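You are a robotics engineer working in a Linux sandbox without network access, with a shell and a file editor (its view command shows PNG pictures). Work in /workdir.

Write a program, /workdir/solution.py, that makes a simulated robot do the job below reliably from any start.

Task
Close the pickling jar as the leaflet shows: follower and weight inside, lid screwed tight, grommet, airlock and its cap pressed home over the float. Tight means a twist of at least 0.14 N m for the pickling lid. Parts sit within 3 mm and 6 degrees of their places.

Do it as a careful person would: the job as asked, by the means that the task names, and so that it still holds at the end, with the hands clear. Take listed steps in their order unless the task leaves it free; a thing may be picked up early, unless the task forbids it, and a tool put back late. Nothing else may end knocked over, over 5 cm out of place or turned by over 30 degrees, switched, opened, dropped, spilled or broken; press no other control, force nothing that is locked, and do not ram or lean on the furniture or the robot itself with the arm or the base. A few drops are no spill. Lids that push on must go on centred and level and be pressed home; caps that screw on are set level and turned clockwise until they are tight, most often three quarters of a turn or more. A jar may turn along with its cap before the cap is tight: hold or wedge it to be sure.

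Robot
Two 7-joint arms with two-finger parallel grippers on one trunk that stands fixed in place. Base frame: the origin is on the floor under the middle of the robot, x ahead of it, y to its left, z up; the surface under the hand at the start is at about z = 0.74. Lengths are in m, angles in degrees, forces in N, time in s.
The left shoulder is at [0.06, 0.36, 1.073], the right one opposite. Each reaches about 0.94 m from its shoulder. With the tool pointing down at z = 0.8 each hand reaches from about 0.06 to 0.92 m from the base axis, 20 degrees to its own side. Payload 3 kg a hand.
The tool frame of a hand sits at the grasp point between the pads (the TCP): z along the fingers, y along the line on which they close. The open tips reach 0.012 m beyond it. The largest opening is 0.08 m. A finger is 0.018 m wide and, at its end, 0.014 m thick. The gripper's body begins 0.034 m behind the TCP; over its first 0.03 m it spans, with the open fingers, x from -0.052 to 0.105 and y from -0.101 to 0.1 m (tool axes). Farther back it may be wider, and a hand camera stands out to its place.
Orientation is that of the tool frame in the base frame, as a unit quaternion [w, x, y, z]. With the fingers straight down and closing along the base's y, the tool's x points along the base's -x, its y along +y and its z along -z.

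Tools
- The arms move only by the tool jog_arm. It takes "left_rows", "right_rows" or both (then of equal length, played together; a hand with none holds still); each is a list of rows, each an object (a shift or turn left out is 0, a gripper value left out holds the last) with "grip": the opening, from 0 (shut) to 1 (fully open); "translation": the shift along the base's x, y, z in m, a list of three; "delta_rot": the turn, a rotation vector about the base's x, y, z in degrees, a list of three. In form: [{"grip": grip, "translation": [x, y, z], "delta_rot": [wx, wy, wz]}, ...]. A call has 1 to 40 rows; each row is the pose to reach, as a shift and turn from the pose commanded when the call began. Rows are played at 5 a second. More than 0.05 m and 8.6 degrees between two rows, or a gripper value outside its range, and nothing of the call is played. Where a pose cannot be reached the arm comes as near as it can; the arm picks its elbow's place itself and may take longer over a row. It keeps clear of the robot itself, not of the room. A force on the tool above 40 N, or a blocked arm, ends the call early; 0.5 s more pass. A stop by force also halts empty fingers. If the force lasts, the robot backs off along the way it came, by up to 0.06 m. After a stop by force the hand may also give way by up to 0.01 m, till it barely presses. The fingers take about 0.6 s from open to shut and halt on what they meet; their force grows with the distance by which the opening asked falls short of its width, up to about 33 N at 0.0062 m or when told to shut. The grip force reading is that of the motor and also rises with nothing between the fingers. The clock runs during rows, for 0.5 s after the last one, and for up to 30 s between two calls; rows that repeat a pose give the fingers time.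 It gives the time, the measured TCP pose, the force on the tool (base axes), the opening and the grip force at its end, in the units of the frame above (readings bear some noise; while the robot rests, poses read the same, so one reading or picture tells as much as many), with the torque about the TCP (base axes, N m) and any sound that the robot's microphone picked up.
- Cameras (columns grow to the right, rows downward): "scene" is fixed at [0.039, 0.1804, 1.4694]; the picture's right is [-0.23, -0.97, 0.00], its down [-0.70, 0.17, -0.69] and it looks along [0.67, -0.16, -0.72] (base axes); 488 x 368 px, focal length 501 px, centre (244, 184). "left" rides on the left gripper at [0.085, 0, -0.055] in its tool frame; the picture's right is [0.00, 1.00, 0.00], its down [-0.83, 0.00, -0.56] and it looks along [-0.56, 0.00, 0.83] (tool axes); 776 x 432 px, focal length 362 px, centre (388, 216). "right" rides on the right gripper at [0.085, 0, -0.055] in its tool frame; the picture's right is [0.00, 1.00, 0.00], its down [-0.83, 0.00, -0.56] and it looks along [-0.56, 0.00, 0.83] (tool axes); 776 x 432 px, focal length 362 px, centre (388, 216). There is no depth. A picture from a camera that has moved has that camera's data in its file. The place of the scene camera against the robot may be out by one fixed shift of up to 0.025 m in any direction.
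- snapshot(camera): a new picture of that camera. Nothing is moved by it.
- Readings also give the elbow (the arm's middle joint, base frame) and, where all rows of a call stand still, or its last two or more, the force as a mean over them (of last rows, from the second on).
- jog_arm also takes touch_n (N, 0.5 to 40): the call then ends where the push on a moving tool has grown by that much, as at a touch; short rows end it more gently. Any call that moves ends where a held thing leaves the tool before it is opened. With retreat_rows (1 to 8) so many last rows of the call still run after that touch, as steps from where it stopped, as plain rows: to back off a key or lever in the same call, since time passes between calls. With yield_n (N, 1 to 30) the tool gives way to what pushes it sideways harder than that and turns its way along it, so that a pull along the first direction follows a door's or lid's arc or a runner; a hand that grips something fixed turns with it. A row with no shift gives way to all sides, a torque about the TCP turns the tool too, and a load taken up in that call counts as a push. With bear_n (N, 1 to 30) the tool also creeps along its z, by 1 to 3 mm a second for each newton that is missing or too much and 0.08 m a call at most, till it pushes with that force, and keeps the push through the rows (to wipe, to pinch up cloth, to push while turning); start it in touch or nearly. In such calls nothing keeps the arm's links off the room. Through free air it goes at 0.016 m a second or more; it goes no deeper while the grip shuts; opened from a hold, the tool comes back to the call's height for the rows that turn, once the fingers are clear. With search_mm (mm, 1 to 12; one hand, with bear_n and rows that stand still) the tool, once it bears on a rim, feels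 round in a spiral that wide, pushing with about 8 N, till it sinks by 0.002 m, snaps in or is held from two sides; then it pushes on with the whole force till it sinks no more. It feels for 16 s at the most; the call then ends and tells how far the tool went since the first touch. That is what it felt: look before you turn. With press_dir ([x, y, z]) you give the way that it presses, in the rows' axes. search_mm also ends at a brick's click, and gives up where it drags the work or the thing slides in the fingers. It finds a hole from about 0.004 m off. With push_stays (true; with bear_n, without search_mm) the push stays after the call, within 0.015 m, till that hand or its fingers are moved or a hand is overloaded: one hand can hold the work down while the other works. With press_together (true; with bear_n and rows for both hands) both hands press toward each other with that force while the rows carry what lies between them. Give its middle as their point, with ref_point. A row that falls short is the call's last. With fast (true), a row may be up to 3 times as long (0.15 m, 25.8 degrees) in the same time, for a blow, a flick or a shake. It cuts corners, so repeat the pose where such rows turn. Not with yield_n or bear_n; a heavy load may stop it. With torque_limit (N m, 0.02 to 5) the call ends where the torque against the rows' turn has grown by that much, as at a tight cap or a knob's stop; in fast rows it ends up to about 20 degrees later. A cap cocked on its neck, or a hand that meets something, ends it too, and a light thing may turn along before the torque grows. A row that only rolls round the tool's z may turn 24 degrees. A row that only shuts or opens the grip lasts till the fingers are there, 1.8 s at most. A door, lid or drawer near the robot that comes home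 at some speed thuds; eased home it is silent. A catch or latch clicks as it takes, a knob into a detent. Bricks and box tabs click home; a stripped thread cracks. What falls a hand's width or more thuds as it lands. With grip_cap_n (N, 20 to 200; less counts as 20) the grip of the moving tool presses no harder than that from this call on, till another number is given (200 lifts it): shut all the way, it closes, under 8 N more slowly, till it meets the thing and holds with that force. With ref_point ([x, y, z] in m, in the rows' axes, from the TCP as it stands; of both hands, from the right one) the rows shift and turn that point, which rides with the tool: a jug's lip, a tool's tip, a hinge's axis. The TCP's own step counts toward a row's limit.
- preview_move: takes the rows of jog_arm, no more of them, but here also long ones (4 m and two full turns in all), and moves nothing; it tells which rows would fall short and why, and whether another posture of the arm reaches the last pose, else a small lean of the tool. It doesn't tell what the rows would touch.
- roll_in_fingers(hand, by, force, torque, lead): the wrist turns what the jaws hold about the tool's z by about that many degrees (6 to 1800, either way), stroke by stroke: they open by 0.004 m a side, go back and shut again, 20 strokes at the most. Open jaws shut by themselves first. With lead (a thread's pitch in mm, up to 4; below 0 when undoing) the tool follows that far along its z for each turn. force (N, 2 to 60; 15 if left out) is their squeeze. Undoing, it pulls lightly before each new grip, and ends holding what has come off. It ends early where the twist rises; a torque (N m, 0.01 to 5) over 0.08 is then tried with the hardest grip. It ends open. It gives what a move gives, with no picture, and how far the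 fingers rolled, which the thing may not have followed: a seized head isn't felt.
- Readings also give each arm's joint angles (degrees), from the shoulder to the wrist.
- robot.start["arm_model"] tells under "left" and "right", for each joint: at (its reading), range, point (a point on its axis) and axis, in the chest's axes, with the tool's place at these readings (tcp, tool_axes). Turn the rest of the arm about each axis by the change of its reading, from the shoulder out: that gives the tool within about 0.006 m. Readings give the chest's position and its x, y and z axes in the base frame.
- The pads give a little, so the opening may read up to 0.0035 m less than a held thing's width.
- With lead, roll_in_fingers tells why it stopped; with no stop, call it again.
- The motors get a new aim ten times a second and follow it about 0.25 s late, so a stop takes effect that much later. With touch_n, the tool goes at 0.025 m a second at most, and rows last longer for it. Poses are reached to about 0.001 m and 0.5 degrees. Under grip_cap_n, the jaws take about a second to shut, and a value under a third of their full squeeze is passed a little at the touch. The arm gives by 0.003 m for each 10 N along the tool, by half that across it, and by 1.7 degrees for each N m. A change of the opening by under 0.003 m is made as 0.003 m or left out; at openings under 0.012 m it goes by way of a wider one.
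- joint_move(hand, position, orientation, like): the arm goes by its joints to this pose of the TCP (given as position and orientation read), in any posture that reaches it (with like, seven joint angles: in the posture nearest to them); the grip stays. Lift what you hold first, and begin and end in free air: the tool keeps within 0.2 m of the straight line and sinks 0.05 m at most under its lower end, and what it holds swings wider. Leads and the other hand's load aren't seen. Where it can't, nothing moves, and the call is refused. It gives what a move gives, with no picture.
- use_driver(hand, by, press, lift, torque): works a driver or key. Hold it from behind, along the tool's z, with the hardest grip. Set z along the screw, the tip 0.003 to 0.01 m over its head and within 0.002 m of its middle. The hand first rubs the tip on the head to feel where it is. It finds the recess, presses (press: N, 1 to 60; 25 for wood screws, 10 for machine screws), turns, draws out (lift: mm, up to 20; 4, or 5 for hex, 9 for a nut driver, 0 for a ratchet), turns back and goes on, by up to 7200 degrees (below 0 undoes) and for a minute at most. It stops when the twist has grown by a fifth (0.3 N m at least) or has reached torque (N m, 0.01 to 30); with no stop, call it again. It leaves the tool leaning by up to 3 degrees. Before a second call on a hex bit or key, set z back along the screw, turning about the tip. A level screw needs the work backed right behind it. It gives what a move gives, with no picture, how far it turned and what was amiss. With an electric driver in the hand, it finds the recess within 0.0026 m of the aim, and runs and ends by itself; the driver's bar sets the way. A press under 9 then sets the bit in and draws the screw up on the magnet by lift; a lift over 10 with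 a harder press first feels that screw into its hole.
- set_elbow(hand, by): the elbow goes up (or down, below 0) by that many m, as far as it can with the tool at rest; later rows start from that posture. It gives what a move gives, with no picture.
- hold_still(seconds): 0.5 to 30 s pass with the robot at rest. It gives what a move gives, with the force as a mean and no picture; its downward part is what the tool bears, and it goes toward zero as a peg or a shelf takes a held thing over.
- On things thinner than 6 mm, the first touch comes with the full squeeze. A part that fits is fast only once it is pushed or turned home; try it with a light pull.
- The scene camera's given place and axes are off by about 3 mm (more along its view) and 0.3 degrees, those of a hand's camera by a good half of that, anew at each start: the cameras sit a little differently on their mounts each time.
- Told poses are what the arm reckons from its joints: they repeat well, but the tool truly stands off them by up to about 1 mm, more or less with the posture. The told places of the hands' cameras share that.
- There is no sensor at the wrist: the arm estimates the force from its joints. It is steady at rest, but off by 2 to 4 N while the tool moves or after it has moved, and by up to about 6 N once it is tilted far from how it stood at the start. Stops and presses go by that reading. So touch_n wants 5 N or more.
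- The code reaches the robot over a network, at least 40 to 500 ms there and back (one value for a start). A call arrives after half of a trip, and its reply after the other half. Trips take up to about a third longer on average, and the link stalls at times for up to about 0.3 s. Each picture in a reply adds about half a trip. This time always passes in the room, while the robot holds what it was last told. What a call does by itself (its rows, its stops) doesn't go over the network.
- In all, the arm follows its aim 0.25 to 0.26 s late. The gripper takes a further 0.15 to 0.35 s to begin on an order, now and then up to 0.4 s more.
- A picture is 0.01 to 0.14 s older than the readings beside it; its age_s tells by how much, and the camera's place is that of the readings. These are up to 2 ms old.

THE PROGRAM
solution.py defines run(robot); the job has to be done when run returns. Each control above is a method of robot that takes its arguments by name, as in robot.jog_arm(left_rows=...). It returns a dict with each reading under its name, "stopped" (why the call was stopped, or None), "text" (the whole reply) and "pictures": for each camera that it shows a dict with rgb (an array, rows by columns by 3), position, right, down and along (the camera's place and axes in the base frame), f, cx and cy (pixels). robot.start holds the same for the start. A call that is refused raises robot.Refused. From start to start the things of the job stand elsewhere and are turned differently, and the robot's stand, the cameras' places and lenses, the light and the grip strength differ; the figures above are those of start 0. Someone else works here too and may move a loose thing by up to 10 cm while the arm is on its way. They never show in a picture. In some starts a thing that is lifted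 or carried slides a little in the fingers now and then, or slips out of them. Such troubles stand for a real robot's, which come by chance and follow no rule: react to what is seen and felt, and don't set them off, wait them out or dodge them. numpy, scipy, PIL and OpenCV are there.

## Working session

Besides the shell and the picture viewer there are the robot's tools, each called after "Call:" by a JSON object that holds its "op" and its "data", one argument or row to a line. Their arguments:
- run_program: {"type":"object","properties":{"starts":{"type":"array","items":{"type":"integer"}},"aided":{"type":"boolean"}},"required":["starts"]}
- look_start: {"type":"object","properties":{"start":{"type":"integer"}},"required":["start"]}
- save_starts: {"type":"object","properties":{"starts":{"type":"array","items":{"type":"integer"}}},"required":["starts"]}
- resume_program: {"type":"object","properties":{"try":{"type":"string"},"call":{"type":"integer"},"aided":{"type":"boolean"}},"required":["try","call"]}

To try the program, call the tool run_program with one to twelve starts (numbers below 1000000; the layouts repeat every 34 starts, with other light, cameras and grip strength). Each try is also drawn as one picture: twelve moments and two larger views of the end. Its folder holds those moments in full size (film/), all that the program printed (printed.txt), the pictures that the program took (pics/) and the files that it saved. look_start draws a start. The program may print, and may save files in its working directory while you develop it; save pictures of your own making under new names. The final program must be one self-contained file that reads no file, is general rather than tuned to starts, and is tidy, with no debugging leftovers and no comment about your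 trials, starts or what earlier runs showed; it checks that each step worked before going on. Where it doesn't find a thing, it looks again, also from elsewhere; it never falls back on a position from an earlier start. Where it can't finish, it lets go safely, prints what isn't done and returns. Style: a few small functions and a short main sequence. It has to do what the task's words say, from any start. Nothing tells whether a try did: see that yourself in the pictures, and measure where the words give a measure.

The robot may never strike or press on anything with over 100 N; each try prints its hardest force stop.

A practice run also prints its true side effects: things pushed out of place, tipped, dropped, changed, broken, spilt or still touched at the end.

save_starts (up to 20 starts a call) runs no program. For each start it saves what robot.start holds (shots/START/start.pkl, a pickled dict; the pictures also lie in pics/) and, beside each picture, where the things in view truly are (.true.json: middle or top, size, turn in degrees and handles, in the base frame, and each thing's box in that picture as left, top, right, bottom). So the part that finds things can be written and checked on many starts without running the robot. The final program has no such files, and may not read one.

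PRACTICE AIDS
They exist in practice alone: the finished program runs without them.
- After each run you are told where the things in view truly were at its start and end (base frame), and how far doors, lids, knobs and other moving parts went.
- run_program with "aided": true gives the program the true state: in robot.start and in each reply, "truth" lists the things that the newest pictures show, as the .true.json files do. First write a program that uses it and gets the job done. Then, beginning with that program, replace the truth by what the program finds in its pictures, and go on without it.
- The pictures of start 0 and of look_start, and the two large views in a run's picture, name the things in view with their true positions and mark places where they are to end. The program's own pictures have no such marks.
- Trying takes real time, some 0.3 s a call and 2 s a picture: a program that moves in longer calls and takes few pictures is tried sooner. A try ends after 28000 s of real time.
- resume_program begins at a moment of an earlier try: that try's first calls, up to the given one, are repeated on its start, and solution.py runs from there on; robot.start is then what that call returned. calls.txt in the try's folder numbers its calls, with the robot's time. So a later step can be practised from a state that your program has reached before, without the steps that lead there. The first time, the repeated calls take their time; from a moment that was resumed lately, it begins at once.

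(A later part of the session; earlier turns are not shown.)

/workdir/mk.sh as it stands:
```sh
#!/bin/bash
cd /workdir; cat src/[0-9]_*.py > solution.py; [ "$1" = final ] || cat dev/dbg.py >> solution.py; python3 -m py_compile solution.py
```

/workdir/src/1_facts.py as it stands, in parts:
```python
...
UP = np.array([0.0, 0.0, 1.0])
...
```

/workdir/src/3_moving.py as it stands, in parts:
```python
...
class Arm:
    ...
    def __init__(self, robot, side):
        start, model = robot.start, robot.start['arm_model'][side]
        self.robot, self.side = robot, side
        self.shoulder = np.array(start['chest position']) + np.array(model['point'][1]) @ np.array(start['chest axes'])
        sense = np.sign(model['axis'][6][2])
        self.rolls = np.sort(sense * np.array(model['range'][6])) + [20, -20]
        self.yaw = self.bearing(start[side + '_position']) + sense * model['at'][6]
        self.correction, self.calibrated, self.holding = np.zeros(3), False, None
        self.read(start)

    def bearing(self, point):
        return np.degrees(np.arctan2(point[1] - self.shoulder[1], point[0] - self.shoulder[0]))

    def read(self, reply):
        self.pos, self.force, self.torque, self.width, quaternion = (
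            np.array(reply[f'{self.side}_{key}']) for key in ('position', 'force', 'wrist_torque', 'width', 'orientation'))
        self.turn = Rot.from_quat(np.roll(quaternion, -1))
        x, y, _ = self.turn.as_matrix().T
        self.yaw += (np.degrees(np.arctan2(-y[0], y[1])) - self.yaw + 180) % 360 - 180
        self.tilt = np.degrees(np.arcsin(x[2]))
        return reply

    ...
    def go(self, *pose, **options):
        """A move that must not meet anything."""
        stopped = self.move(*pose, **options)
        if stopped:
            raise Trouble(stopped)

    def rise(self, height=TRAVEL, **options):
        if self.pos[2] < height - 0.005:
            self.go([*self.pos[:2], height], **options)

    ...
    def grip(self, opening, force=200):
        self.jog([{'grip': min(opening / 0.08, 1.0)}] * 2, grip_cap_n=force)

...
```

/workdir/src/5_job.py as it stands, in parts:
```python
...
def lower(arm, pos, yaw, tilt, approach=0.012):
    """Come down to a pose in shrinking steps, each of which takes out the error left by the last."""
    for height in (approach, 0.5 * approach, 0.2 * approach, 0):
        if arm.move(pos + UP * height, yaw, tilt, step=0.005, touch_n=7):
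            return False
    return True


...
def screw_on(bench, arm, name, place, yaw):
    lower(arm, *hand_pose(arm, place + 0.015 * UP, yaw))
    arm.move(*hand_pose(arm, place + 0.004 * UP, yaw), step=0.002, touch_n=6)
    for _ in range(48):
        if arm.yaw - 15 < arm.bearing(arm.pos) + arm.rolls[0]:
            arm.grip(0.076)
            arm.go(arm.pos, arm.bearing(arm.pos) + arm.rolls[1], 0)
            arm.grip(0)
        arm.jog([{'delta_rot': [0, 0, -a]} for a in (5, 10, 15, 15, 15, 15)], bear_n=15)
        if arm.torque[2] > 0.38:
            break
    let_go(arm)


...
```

```bash
cd /workdir; sed -n '/>> screw_on/,$p' runs/015_start51/log.txt | cut -c1-170 | head -90
```

```text
>> screw_on lid
#93 140.8 l [0.5936, 0.1233, 0.9087] yaw 75.3 tilt -0.2,-0.1 F [0.8, -1.2, -0.4] Tz -0.14 w 0.0601 g 31.9 {'touch_n': 7}
#94 141.8 l [0.5946, 0.1232, 0.9025] yaw 75.3 tilt -0.6,0.2 F [-0.2, 0.0, -0.2] Tz 0.07 w 0.0601 g 31.7 {'touch_n': 7}
#95 142.5 l [0.5938, 0.1236, 0.8993] yaw 75.3 tilt -0.6,0.2 F [0.3, -0.7, -0.1] Tz 0.1 w 0.0601 g 31.7 {'touch_n': 7}
#96 143.3 l [0.594, 0.1234, 0.8969] yaw 75.3 tilt -0.2,-0.1 F [0.6, -1.2, 0.4] Tz 0.03 w 0.0601 g 32.1 {'touch_n': 7}
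#97 145.1 l [0.5945, 0.1241, 0.8889] yaw 75.3 tilt -0.4,0.3 F [1.5, -0.9, 0.0] Tz 0.07 w 0.0601 g 32.0 {'touch_n': 6} stopped in row 6 (left hand): the force on the tool 
#98 146.8 l [0.5948, 0.124, 0.8886] yaw 60.4 tilt -0.4,0.3 F [-5.7, 2.0, 14.3] Tz 0.06 w 0.0601 g 31.4 {'bear_n': 15}
#99 148.6 l [0.5948, 0.124, 0.8885] yaw 45.6 tilt -0.4,0.3 F [-4.6, 1.1, 13.3] Tz -0.05 w 0.0601 g 32.2 {'bear_n': 15}
#100 150.4 l [0.595, 0.1238, 0.8882] yaw 30.6 tilt -0.3,0.3 F [-5.7, 3.7, 17.0] Tz -0.04 w 0.0601 g 31.8 {'bear_n': 15}
#101 152.2 l [0.595, 0.1238, 0.888] yaw 15.4 tilt -0.3,0.3 F [-3.9, -0.8, 12.8] Tz -0.07 w 0.0601 g 32.0 {'bear_n': 15}
#102 153.9 l [0.595, 0.1238, 0.8878] yaw 0.6 tilt -0.5,0.3 F [-4.7, 3.1, 15.1] Tz -0.04 w 0.0601 g 32.0 {'bear_n': 15}
#103 155.7 l [0.595, 0.1237, 0.8877] yaw -14.5 tilt -0.4,0.4 F [-4.9, 1.2, 14.4] Tz 0.08 w 0.0601 g 32.3 {'bear_n': 15}
#104 157.5 l [0.595, 0.1236, 0.8876] yaw -29.5 tilt -0.5,0.4 F [-4.1, 3.0, 15.2] Tz 0.1 w 0.0601 g 32.0 {'bear_n': 15}
#105 159.3 l [0.595, 0.1236, 0.8874] yaw -44.4 tilt -0.4,0.4 F [-5.8, 1.7, 16.2] Tz 0.01 w 0.0601 g 32.0 {'bear_n': 15}
#106 161.0 l [0.595, 0.1236, 0.8872] yaw -59.3 tilt -0.5,0.4 F [-0.9, 0.8, 12.3] Tz 0.03 w 0.0601 g 32.1 {'bear_n': 15}
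#107 162.8 l [0.5949, 0.1236, 0.8867] yaw -74.6 tilt -0.6,0.5 F [-3.2, 1.3, 13.8] Tz -0.08 w 0.0601 g 31.6 {'bear_n': 15}
#108 164.6 l [0.5949, 0.1236, 0.8865] yaw -89.5 tilt -0.5,0.5 F [-2.9, 2.5, 15.7] Tz -0.02 w 0.0601 g 31.5 {'bear_n': 15}
#109 166.3 l [0.5949, 0.1236, 0.8863] yaw -104.3 tilt -0.5,0.5 F [-2.5, 2.0, 15.1] Tz 0.01 w 0.0601 g 32.3 {'bear_n': 15}
#110 168.1 l [0.5949, 0.1236, 0.8862] yaw -119.4 tilt -0.4,0.4 F [-1.4, 2.4, 14.8] Tz 0.02 w 0.0601 g 31.3 {'bear_n': 15}
#111 169.9 l [0.595, 0.1239, 0.8861] yaw -134.5 tilt -0.4,0.4 F [-2.5, 1.8, 15.6] Tz 0.01 w 0.0601 g 32.3 {'bear_n': 15}
#112 171.7 l [0.595, 0.1239, 0.8859] yaw -149.3 tilt -0.3,0.3 F [-2.0, 4.4, 16.0] Tz -0.18 w 0.0601 g 31.9 {'bear_n': 15}
#113 173.4 l [0.5951, 0.1239, 0.8857] yaw -164.4 tilt -0.2,0.3 F [-2.6, 2.1, 15.7] Tz -0.05 w 0.0601 g 32.3 {'bear_n': 15}
#114 175.2 l [0.5952, 0.1236, 0.8856] yaw -179.7 tilt -0.2,0.2 F [-2.1, 0.2, 15.0] Tz 0.02 w 0.0601 g 32.0 {'bear_n': 15}
#115 177.0 l [0.5952, 0.1236, 0.8854] yaw 165.6 tilt -0.1,0.1 F [-2.0, 1.7, 15.0] Tz 0.04 w 0.0601 g 32.3 {'bear_n': 15}
#116 178.7 l [0.5952, 0.1236, 0.8852] yaw 150.5 tilt -0.1,0.1 F [-1.0, 0.5, 14.5] Tz -0.08 w 0.0601 g 31.9 {'bear_n': 15}
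#117 180.5 l [0.5952, 0.1236, 0.8853] yaw 150.5 tilt -0.2,0.1 F [0.9, -0.3, -1.4] Tz -0.07 w 0.076 g 0.0 {'grip_cap_n': 200}
#118 188.8 l [0.5941, 0.1239, 0.8773] yaw 75.1 tilt 0.1,0.1 F [-0.6, 0.4, -0.6] Tz -0.11 w 0.076 g 0.1 
#119 190.7 l [0.5939, 0.124, 0.8772] yaw 75.2 tilt 0.1,0.1 F [-0.5, -0.4, -0.8] Tz -0.14 w 0.0608 g 31.8 {'grip_cap_n': 200}
#120 192.4 l [0.594, 0.1239, 0.877] yaw 60.0 tilt 0.3,0.0 F [-4.7, 4.5, 16.2] Tz -0.18 w 0.0608 g 32.2 {'bear_n': 15}
#121 194.2 l [0.5939, 0.124, 0.877] yaw 60.0 tilt 0.2,0.1 F [1.2, 1.1, -0.8] Tz -0.17 w 0.076 g 0.1 {'grip_cap_n': 200}
#122 197.8 l [0.5938, 0.1256, 0.8688] yaw 138.8 tilt 0.0,0.0 F [1.6, -1.1, -1.8] Tz 0.07 w 0.076 g 0.1  left hand out of reach, approached as far as the arm can: row 12 (
#123 198.6 l [0.5939, 0.1261, 0.8691] yaw 138.8 tilt 0.0,0.0 F [0.4, 0.0, 0.6] Tz -0.11 w 0.076 g 0.0  left hand out of reach, approached as far as the arm can: row 1 (ro
#124 200.5 l [0.5933, 0.1253, 0.8689] yaw 139.1 tilt -0.0,-0.4 F [-0.7, -0.8, 0.5] Tz 0.0 w 0.0608 g 32.2 {'grip_cap_n': 200}
#125 202.2 l [0.5933, 0.1252, 0.8685] yaw 123.9 tilt 0.1,-0.6 F [-2.9, -2.6, 15.5] Tz -0.16 w 0.0608 g 32.0 {'bear_n': 15}
#126 204.0 l [0.5932, 0.1252, 0.8685] yaw 124.0 tilt 0.1,-0.7 F [0.3, -0.6, -1.2] Tz -0.13 w 0.076 g 0.1 {'grip_cap_n': 200}
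#127 205.2 l [0.5941, 0.126, 0.8614] yaw 139.6 tilt 0.1,0.9 F [1.3, -0.9, 0.3] Tz -0.05 w 0.076 g 0.1  left hand out of reach, approached as far as the arm can: row 3 (ro
#128 205.9 l [0.594, 0.1261, 0.8612] yaw 139.5 tilt 0.1,0.9 F [1.3, -0.9, 0.4] Tz -0.03 w 0.076 g 0.1  left hand out of reach, approached as far as the arm can: row 1 (ro
#129 208.0 l [0.5934, 0.1254, 0.861] yaw 139.4 tilt 0.2,0.6 F [0.4, -2.8, -0.2] Tz -0.13 w 0.054 g 32.1 {'grip_cap_n': 200}
#130 209.8 l [0.5951, 0.1276, 0.8605] yaw 124.7 tilt 0.2,0.0 F [0.6, 1.2, 16.4] Tz 0.18 w 0.054 g 32.0 {'bear_n': 15}
#131 212.0 l [0.5951, 0.1276, 0.8605] yaw 124.7 tilt 0.2,0.0 F [0.3, -0.6, -0.5] Tz -0.04 w 0.076 g 0.0 {'grip_cap_n': 200}
#132 213.2 l [0.595, 0.1268, 0.8579] yaw 139.3 tilt -0.0,0.6 F [3.3, 2.9, 10.3] Tz -0.08 w 0.076 g 0.0  left hand out of reach, approached as far as the arm can: row 3 (r
#133 213.9 l [0.595, 0.1268, 0.8579] yaw 139.3 tilt -0.0,0.6 F [3.3, 3.0, 10.3] Tz -0.08 w 0.076 g 0.0  left hand out of reach, approached as far as the arm can: row 1 (r
#134 215.8 l [0.5947, 0.1263, 0.8597] yaw 139.3 tilt 0.2,0.2 F [-0.1, 1.5, 14.6] Tz -0.05 w 0.0526 g 31.8 {'grip_cap_n': 200}
#135 217.5 l [0.5952, 0.1259, 0.8597] yaw 124.5 tilt 0.1,0.1 F [1.5, 1.3, 15.3] Tz 0.08 w 0.0526 g 32.0 {'bear_n': 15}
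#136 219.3 l [0.5952, 0.1259, 0.8598] yaw 124.5 tilt 0.1,0.1 F [-0.1, 0.0, -0.8] Tz -0.07 w 0.0756 g 0.1 {'grip_cap_n': 200}
#137 220.7 l [0.5947, 0.1254, 0.8577] yaw 139.4 tilt 0.0,0.4 F [0.6, -0.5, 14.7] Tz -0.01 w 0.0756 g 0.0  left hand out of reach, approached as far as the arm can: row 3 
#138 221.4 l [0.5947, 0.1254, 0.8577] yaw 139.4 tilt 0.0,0.4 F [1.8, -0.2, 13.8] Tz 0.02 w 0.0756 g 0.1  left hand out of reach, approached as far as the arm can: row 1 (
#139 223.3 l [0.5949, 0.1253, 0.8588] yaw 139.0 tilt 0.4,0.7 F [0.4, -1.1, 14.8] Tz 0.04 w 0.0547 g 31.5 {'grip_cap_n': 200}
#140 225.1 l [0.594, 0.1237, 0.859] yaw 124.8 tilt 0.4,1.1 F [0.5, -3.5, 14.6] Tz 0.08 w 0.054 g 29.8 {'bear_n': 15}
#141 226.9 l [0.5941, 0.1237, 0.859] yaw 124.8 tilt 0.4,1.1 F [0.4, 0.9, -0.7] Tz -0.02 w 0.076 g 0.1 {'grip_cap_n': 200}
#142 228.0 l [0.5946, 0.1251, 0.858] yaw 138.7 tilt 0.2,-0.3 F [0.8, -0.8, 14.1] Tz -0.14 w 0.076 g 0.0  left hand out of reach, approached as far as the arm can: row 3 (
#143 228.8 l [0.5946, 0.1251, 0.858] yaw 138.7 tilt 0.2,-0.3 F [0.9, -0.7, 14.4] Tz -0.14 w 0.076 g 0.1  left hand out of reach, approached as far as the arm can: row 1 (
#144 230.7 l [0.5939, 0.124, 0.8582] yaw 138.9 tilt 0.3,-0.4 F [-1.4, 0.1, 16.4] Tz -0.15 w 0.0562 g 31.6 {'grip_cap_n': 200}
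#145 232.4 l [0.5945, 0.1243, 0.8599] yaw 124.2 tilt 0.4,-0.1 F [2.2, -1.5, 15.9] Tz 0.16 w 0.0533 g 30.9 {'bear_n': 15}
#146 234.2 l [0.5944, 0.1238, 0.8602] yaw 124.2 tilt 0.6,-0.2 F [0.1, 0.9, -0.8] Tz 0.04 w 0.076 g 0.0 {'grip_cap_n': 200}
#147 235.4 l [0.5938, 0.1251, 0.8582] yaw 138.8 tilt -0.0,-0.1 F [0.6, -2.9, 11.5] Tz 0.02 w 0.076 g 0.0  left hand out of reach, approached as far as the arm can: row 3 
#148 236.2 l [0.5938, 0.1251, 0.8582] yaw 138.8 tilt -0.0,-0.1 F [0.6, -3.0, 11.5] Tz 0.04 w 0.076 g 0.1  left hand out of reach, approached as far as the arm can: row 1 
#149 238.2 l [0.5935, 0.1246, 0.8587] yaw 139.0 tilt 0.1,-0.1 F [-1.2, -3.0, 12.8] Tz -0.2 w 0.0562 g 31.0 {'grip_cap_n': 200}
#150 240.0 l [0.5953, 0.1251, 0.8601] yaw 124.5 tilt 0.4,-0.1 F [0.1, -2.1, 15.0] Tz 0.18 w 0.0536 g 28.8 {'bear_n': 15}
#151 242.0 l [0.5953, 0.1251, 0.8601] yaw 124.5 tilt 0.4,-0.1 F [-0.3, -0.5, 0.2] Tz -0.14 w 0.076 g 0.1 {'grip_cap_n': 200}
#152 243.2 l [0.5939, 0.1259, 0.8583] yaw 138.9 tilt 0.2,-0.2 F [1.8, 1.1, 11.1] Tz -0.07 w 0.076 g 0.1  left hand out of reach, approached as far as the arm can: row 3 (
#153 243.9 l [0.5939, 0.1259, 0.8583] yaw 138.9 tilt 0.2,-0.2 F [1.6, 1.4, 11.0] Tz -0.07 w 0.076 g 0.0  left hand out of reach, approached as far as the arm can: row 1 (
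#154 245.8 l [0.5941, 0.1253, 0.8597] yaw 138.9 tilt 0.4,-0.6 F [0.2, 1.8, 15.0] Tz -0.08 w 0.0536 g 31.3 {'grip_cap_n': 200}
#155 247.6 l [0.5949, 0.1248, 0.8597] yaw 124.1 tilt 0.4,-0.6 F [0.7, -1.2, 18.0] Tz -0.03 w 0.0536 g 30.9 {'bear_n': 15}
#156 249.4 l [0.5949, 0.1248, 0.8597] yaw 124.1 tilt 0.3,-0.7 F [0.4, -0.1, 0.7] Tz -0.18 w 0.0756 g 0.1 {'grip_cap_n': 200}
#157 250.5 l [0.5944, 0.1249, 0.8584] yaw 139.1 tilt 0.1,0.3 F [1.7, -0.8, 12.6] Tz -0.07 w 0.0756 g 0.1  left hand out of reach, approached as far as the arm can: row 3 
#158 251.3 l [0.5944, 0.1249, 0.8584] yaw 139.1 tilt 0.1,0.3 F [1.7, -0.8, 12.6] Tz -0.08 w 0.0756 g 0.1  left hand out of reach, approached as far as the arm can: row 1 
#159 253.2 l [0.5944, 0.1243, 0.8589] yaw 139.3 tilt 0.6,0.4 F [1.4, -0.4, 13.3] Tz -0.09 w 0.0547 g 30.6 {'grip_cap_n': 200}
#160 255.0 l [0.5946, 0.1245, 0.8597] yaw 124.7 tilt 0.4,0.7 F [0.6, -1.6, 14.3] Tz 0.24 w 0.0536 g 27.6 {'bear_n': 15}
#161 256.6 l [0.5947, 0.1245, 0.8597] yaw 124.8 tilt 0.4,0.8 F [0.2, -0.1, 0.6] Tz -0.11 w 0.0756 g 0.1 {'grip_cap_n': 200}
#162 257.8 l [0.5941, 0.1248, 0.8584] yaw 138.9 tilt 0.3,-0.1 F [0.2, 0.5, 13.2] Tz 0.03 w 0.0756 g 0.0  left hand out of reach, approached as far as the arm can: row 3 (
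#163 258.6 l [0.5941, 0.1248, 0.8584] yaw 138.9 tilt 0.3,-0.1 F [0.3, 0.5, 13.0] Tz 0.02 w 0.0756 g 0.1  left hand out of reach, approached as far as the arm can: row 1 (
#164 260.6 l [0.594, 0.1242, 0.8589] yaw 138.9 tilt 0.2,0.6 F [0.9, 0.6, 12.3] Tz -0.11 w 0.054 g 31.6 {'grip_cap_n': 200}
#165 262.4 l [0.5937, 0.1226, 0.8588] yaw 124.2 tilt 0.3,0.8 F [-1.3, -4.8, 16.9] Tz 0.13 w 0.054 g 31.1 {'bear_n': 15}
#166 264.4 l [0.5938, 0.1226, 0.8589] yaw 124.3 tilt 0.3,0.8 F [0.9, 1.2, -0.1] Tz -0.12 w 0.076 g 0.0 {'grip_cap_n': 200}
#167 265.6 l [0.5935, 0.1232, 0.8587] yaw 138.4 tilt 0.3,-0.8 F [-1.5, -1.4, 16.4] Tz 0.01 w 0.076 g 0.1  left hand out of reach, approached as far as the arm can: row 3 
#168 266.4 l [0.5935, 0.1233, 0.8586] yaw 138.4 tilt 0.3,-0.8 F [-1.5, -1.2, 16.3] Tz 0.03 w 0.076 g 0.0  left hand out of reach, approached as far as the arm can: row 1 
#169 268.2 l [0.5933, 0.1225, 0.859] yaw 138.3 tilt 0.3,-0.8 F [-3.3, -1.8, 17.4] Tz -0.23 w 0.0547 g 31.2 {'grip_cap_n': 200}
#170 270.0 l [0.5941, 0.1225, 0.8599] yaw 124.0 tilt 0.5,-0.4 F [1.4, -5.9, 15.6] Tz 0.15 w 0.0533 g 26.1 {'bear_n': 15}
#171 272.2 l [0.5942, 0.1225, 0.8599] yaw 124.0 tilt 0.5,-0.3 F [0.3, -1.3, 0.7] Tz -0.04 w 0.0763 g 0.0 {'grip_cap_n': 200}
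#172 273.4 l [0.5932, 0.1236, 0.8586] yaw 138.7 tilt 0.2,-0.8 F [-2.1, -2.5, 12.7] Tz -0.14 w 0.0763 g 0.0  left hand out of reach, approached as far as the arm can: row 
#173 274.1 l [0.5932, 0.1236, 0.8586] yaw 138.7 tilt 0.3,-0.7 F [-1.9, -2.4, 12.7] Tz -0.15 w 0.0763 g 0.1  left hand out of reach, approached as far as the arm can: row 
#174 276.2 l [0.5931, 0.1229, 0.8593] yaw 138.5 tilt 0.4,-0.5 F [-0.4, -1.7, 12.9] Tz -0.08 w 0.0544 g 31.5 {'grip_cap_n': 200}
#175 278.0 l [0.5934, 0.1227, 0.8597] yaw 124.1 tilt 0.7,-0.2 F [-0.4, -1.8, 15.4] Tz 0.07 w 0.054 g 30.2 {'bear_n': 15}
#176 280.2 l [0.5934, 0.1227, 0.8597] yaw 124.1 tilt 0.7,-0.2 F [-1.3, 0.8, -0.6] Tz -0.03 w 0.076 g 0.0 {'grip_cap_n': 200}
#177 281.4 l [0.5932, 0.1239, 0.8586] yaw 138.3 tilt 0.5,-0.6 F [-1.6, -2.2, 13.2] Tz -0.06 w 0.076 g 0.0  left hand out of reach, approached as far as the arm can: row 3
#178 282.1 l [0.5931, 0.1239, 0.8587] yaw 138.8 tilt 0.3,-0.5 F [-3.8, 0.8, 12.0] Tz -0.09 w 0.076 g 0.1  left hand out of reach, approached as far as the arm can: row 1 
#179 284.0 l [0.5927, 0.1228, 0.8588] yaw 138.7 tilt 0.4,-0.0 F [-1.6, -1.0, 11.0] Tz -0.18 w 0.054 g 31.4 {'grip_cap_n': 200}
#180 285.8 l [0.5936, 0.1202, 0.8592] yaw 123.9 tilt 0.9,0.5 F [0.7, -5.2, 14.2] Tz 0.23 w 0.0533 g 30.5 {'bear_n': 15}
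#181 287.5 l [0.5937, 0.1202, 0.8594] yaw 123.9 tilt 1.1,0.4 F [-0.7, 0.9, 1.6] Tz 0.01 w 0.0763 g 0.0 {'grip_cap_n': 200}
```

```bash
cd /workdir; python3 - <<'EOF'
s=open('src/3_moving.py').read()
s=s.replace('''        sense = np.sign(model['axis'][6][2])
        self.rolls = np.sort(sense * np.array(model['range'][6])) + [20, -20]
        self.yaw = self.bearing(start[side + '_position']) + sense * model['at'][6]
''','''        self.sense = np.sign(model['axis'][6][2])
        self.rolls = np.sort(self.sense * np.array(model['range'][6])) + [20, -20]
''')
s=s.replace('''        self.yaw += (np.degrees(np.arctan2(-y[0], y[1])) - self.yaw + 180) % 360 - 180
''','''        wound = self.bearing(self.pos) + self.sense * reply[self.side + '_joint angles'][6]
        self.yaw = wound + (np.degrees(np.arctan2(-y[0], y[1])) - wound + 180) % 360 - 180
''')
open('src/3_moving.py','w').write(s)
s=open('src/5_job.py').read()
s=s.replace('''            arm.grip(0.076)
            arm.go(arm.pos, arm.bearing(arm.pos) + arm.rolls[1], 0)
            arm.grip(0)
''','''            hold = arm.pos
            arm.grip(0.078)
            arm.rise(hold[2] + 0.03, step=0.01)
            arm.go(hold + 0.025 * UP, arm.bearing(hold) + arm.rolls[1], 0)
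            lower(arm, hold, arm.yaw, 0)
            arm.grip(0)
''').replace("if arm.torque[2] > 0.38:","if arm.torque[2] > 0.28:").replace("bear_n=15)\n        if arm.t","bear_n=20)\n        if arm.t")
open('src/5_job.py','w').write(s)
EOF
./mk.sh
```

```text
(no output)
```

Call:
{"op": "run_program", "data": {
  "starts": [51],
  "aided": true
}}

```text
start 51: the program ran to its end; ended at 425 s after 283 calls; force stops 0; side effects: none; picture: runs/016_start51/film.png
truly, at the start (base frame, m): pickling jar middle [0.594, 0.122, 0.81], turned -79.0 degrees; pickle follower middle [0.706, -0.033, 0.755], turned 163.0 degrees; pickling weight middle [0.476, -0.122, 0.749], turned -44.0 degrees; airlock float middle [0.45, -0.031, 0.755], turned -16.0 degrees; pickling lid middle [0.714, 0.122, 0.751], turned -141.0 degrees; rubber grommet middle [0.605, -0.1, 0.749], turned -70.0 degrees; airlock middle [0.364, -0.091, 0.777], turned -144.0 degrees; airlock cap middle [0.447, 0.117, 0.746], turned -124.0 degrees; pickling jar leaflet middle [0.557, -0.294, 0.873], turned -179.0 degrees
truly, at the end (base frame, m): pickling jar middle [0.574, 0.028, 0.81], turned -83.0 degrees; pickle follower middle [0.575, 0.029, 0.863], turned 69.0 degrees; airlock float middle [0.574, 0.028, 0.929], turned -130.0 degrees; pickling lid middle [0.574, 0.028, 0.878], turned 117.0 degrees; rubber grommet middle [0.575, 0.028, 0.89], turned -154.0 degrees; airlock middle [0.575, 0.028, 0.916], turned 147.0 degrees; airlock cap middle [0.575, 0.028, 0.946], turned 146.0 degrees
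```

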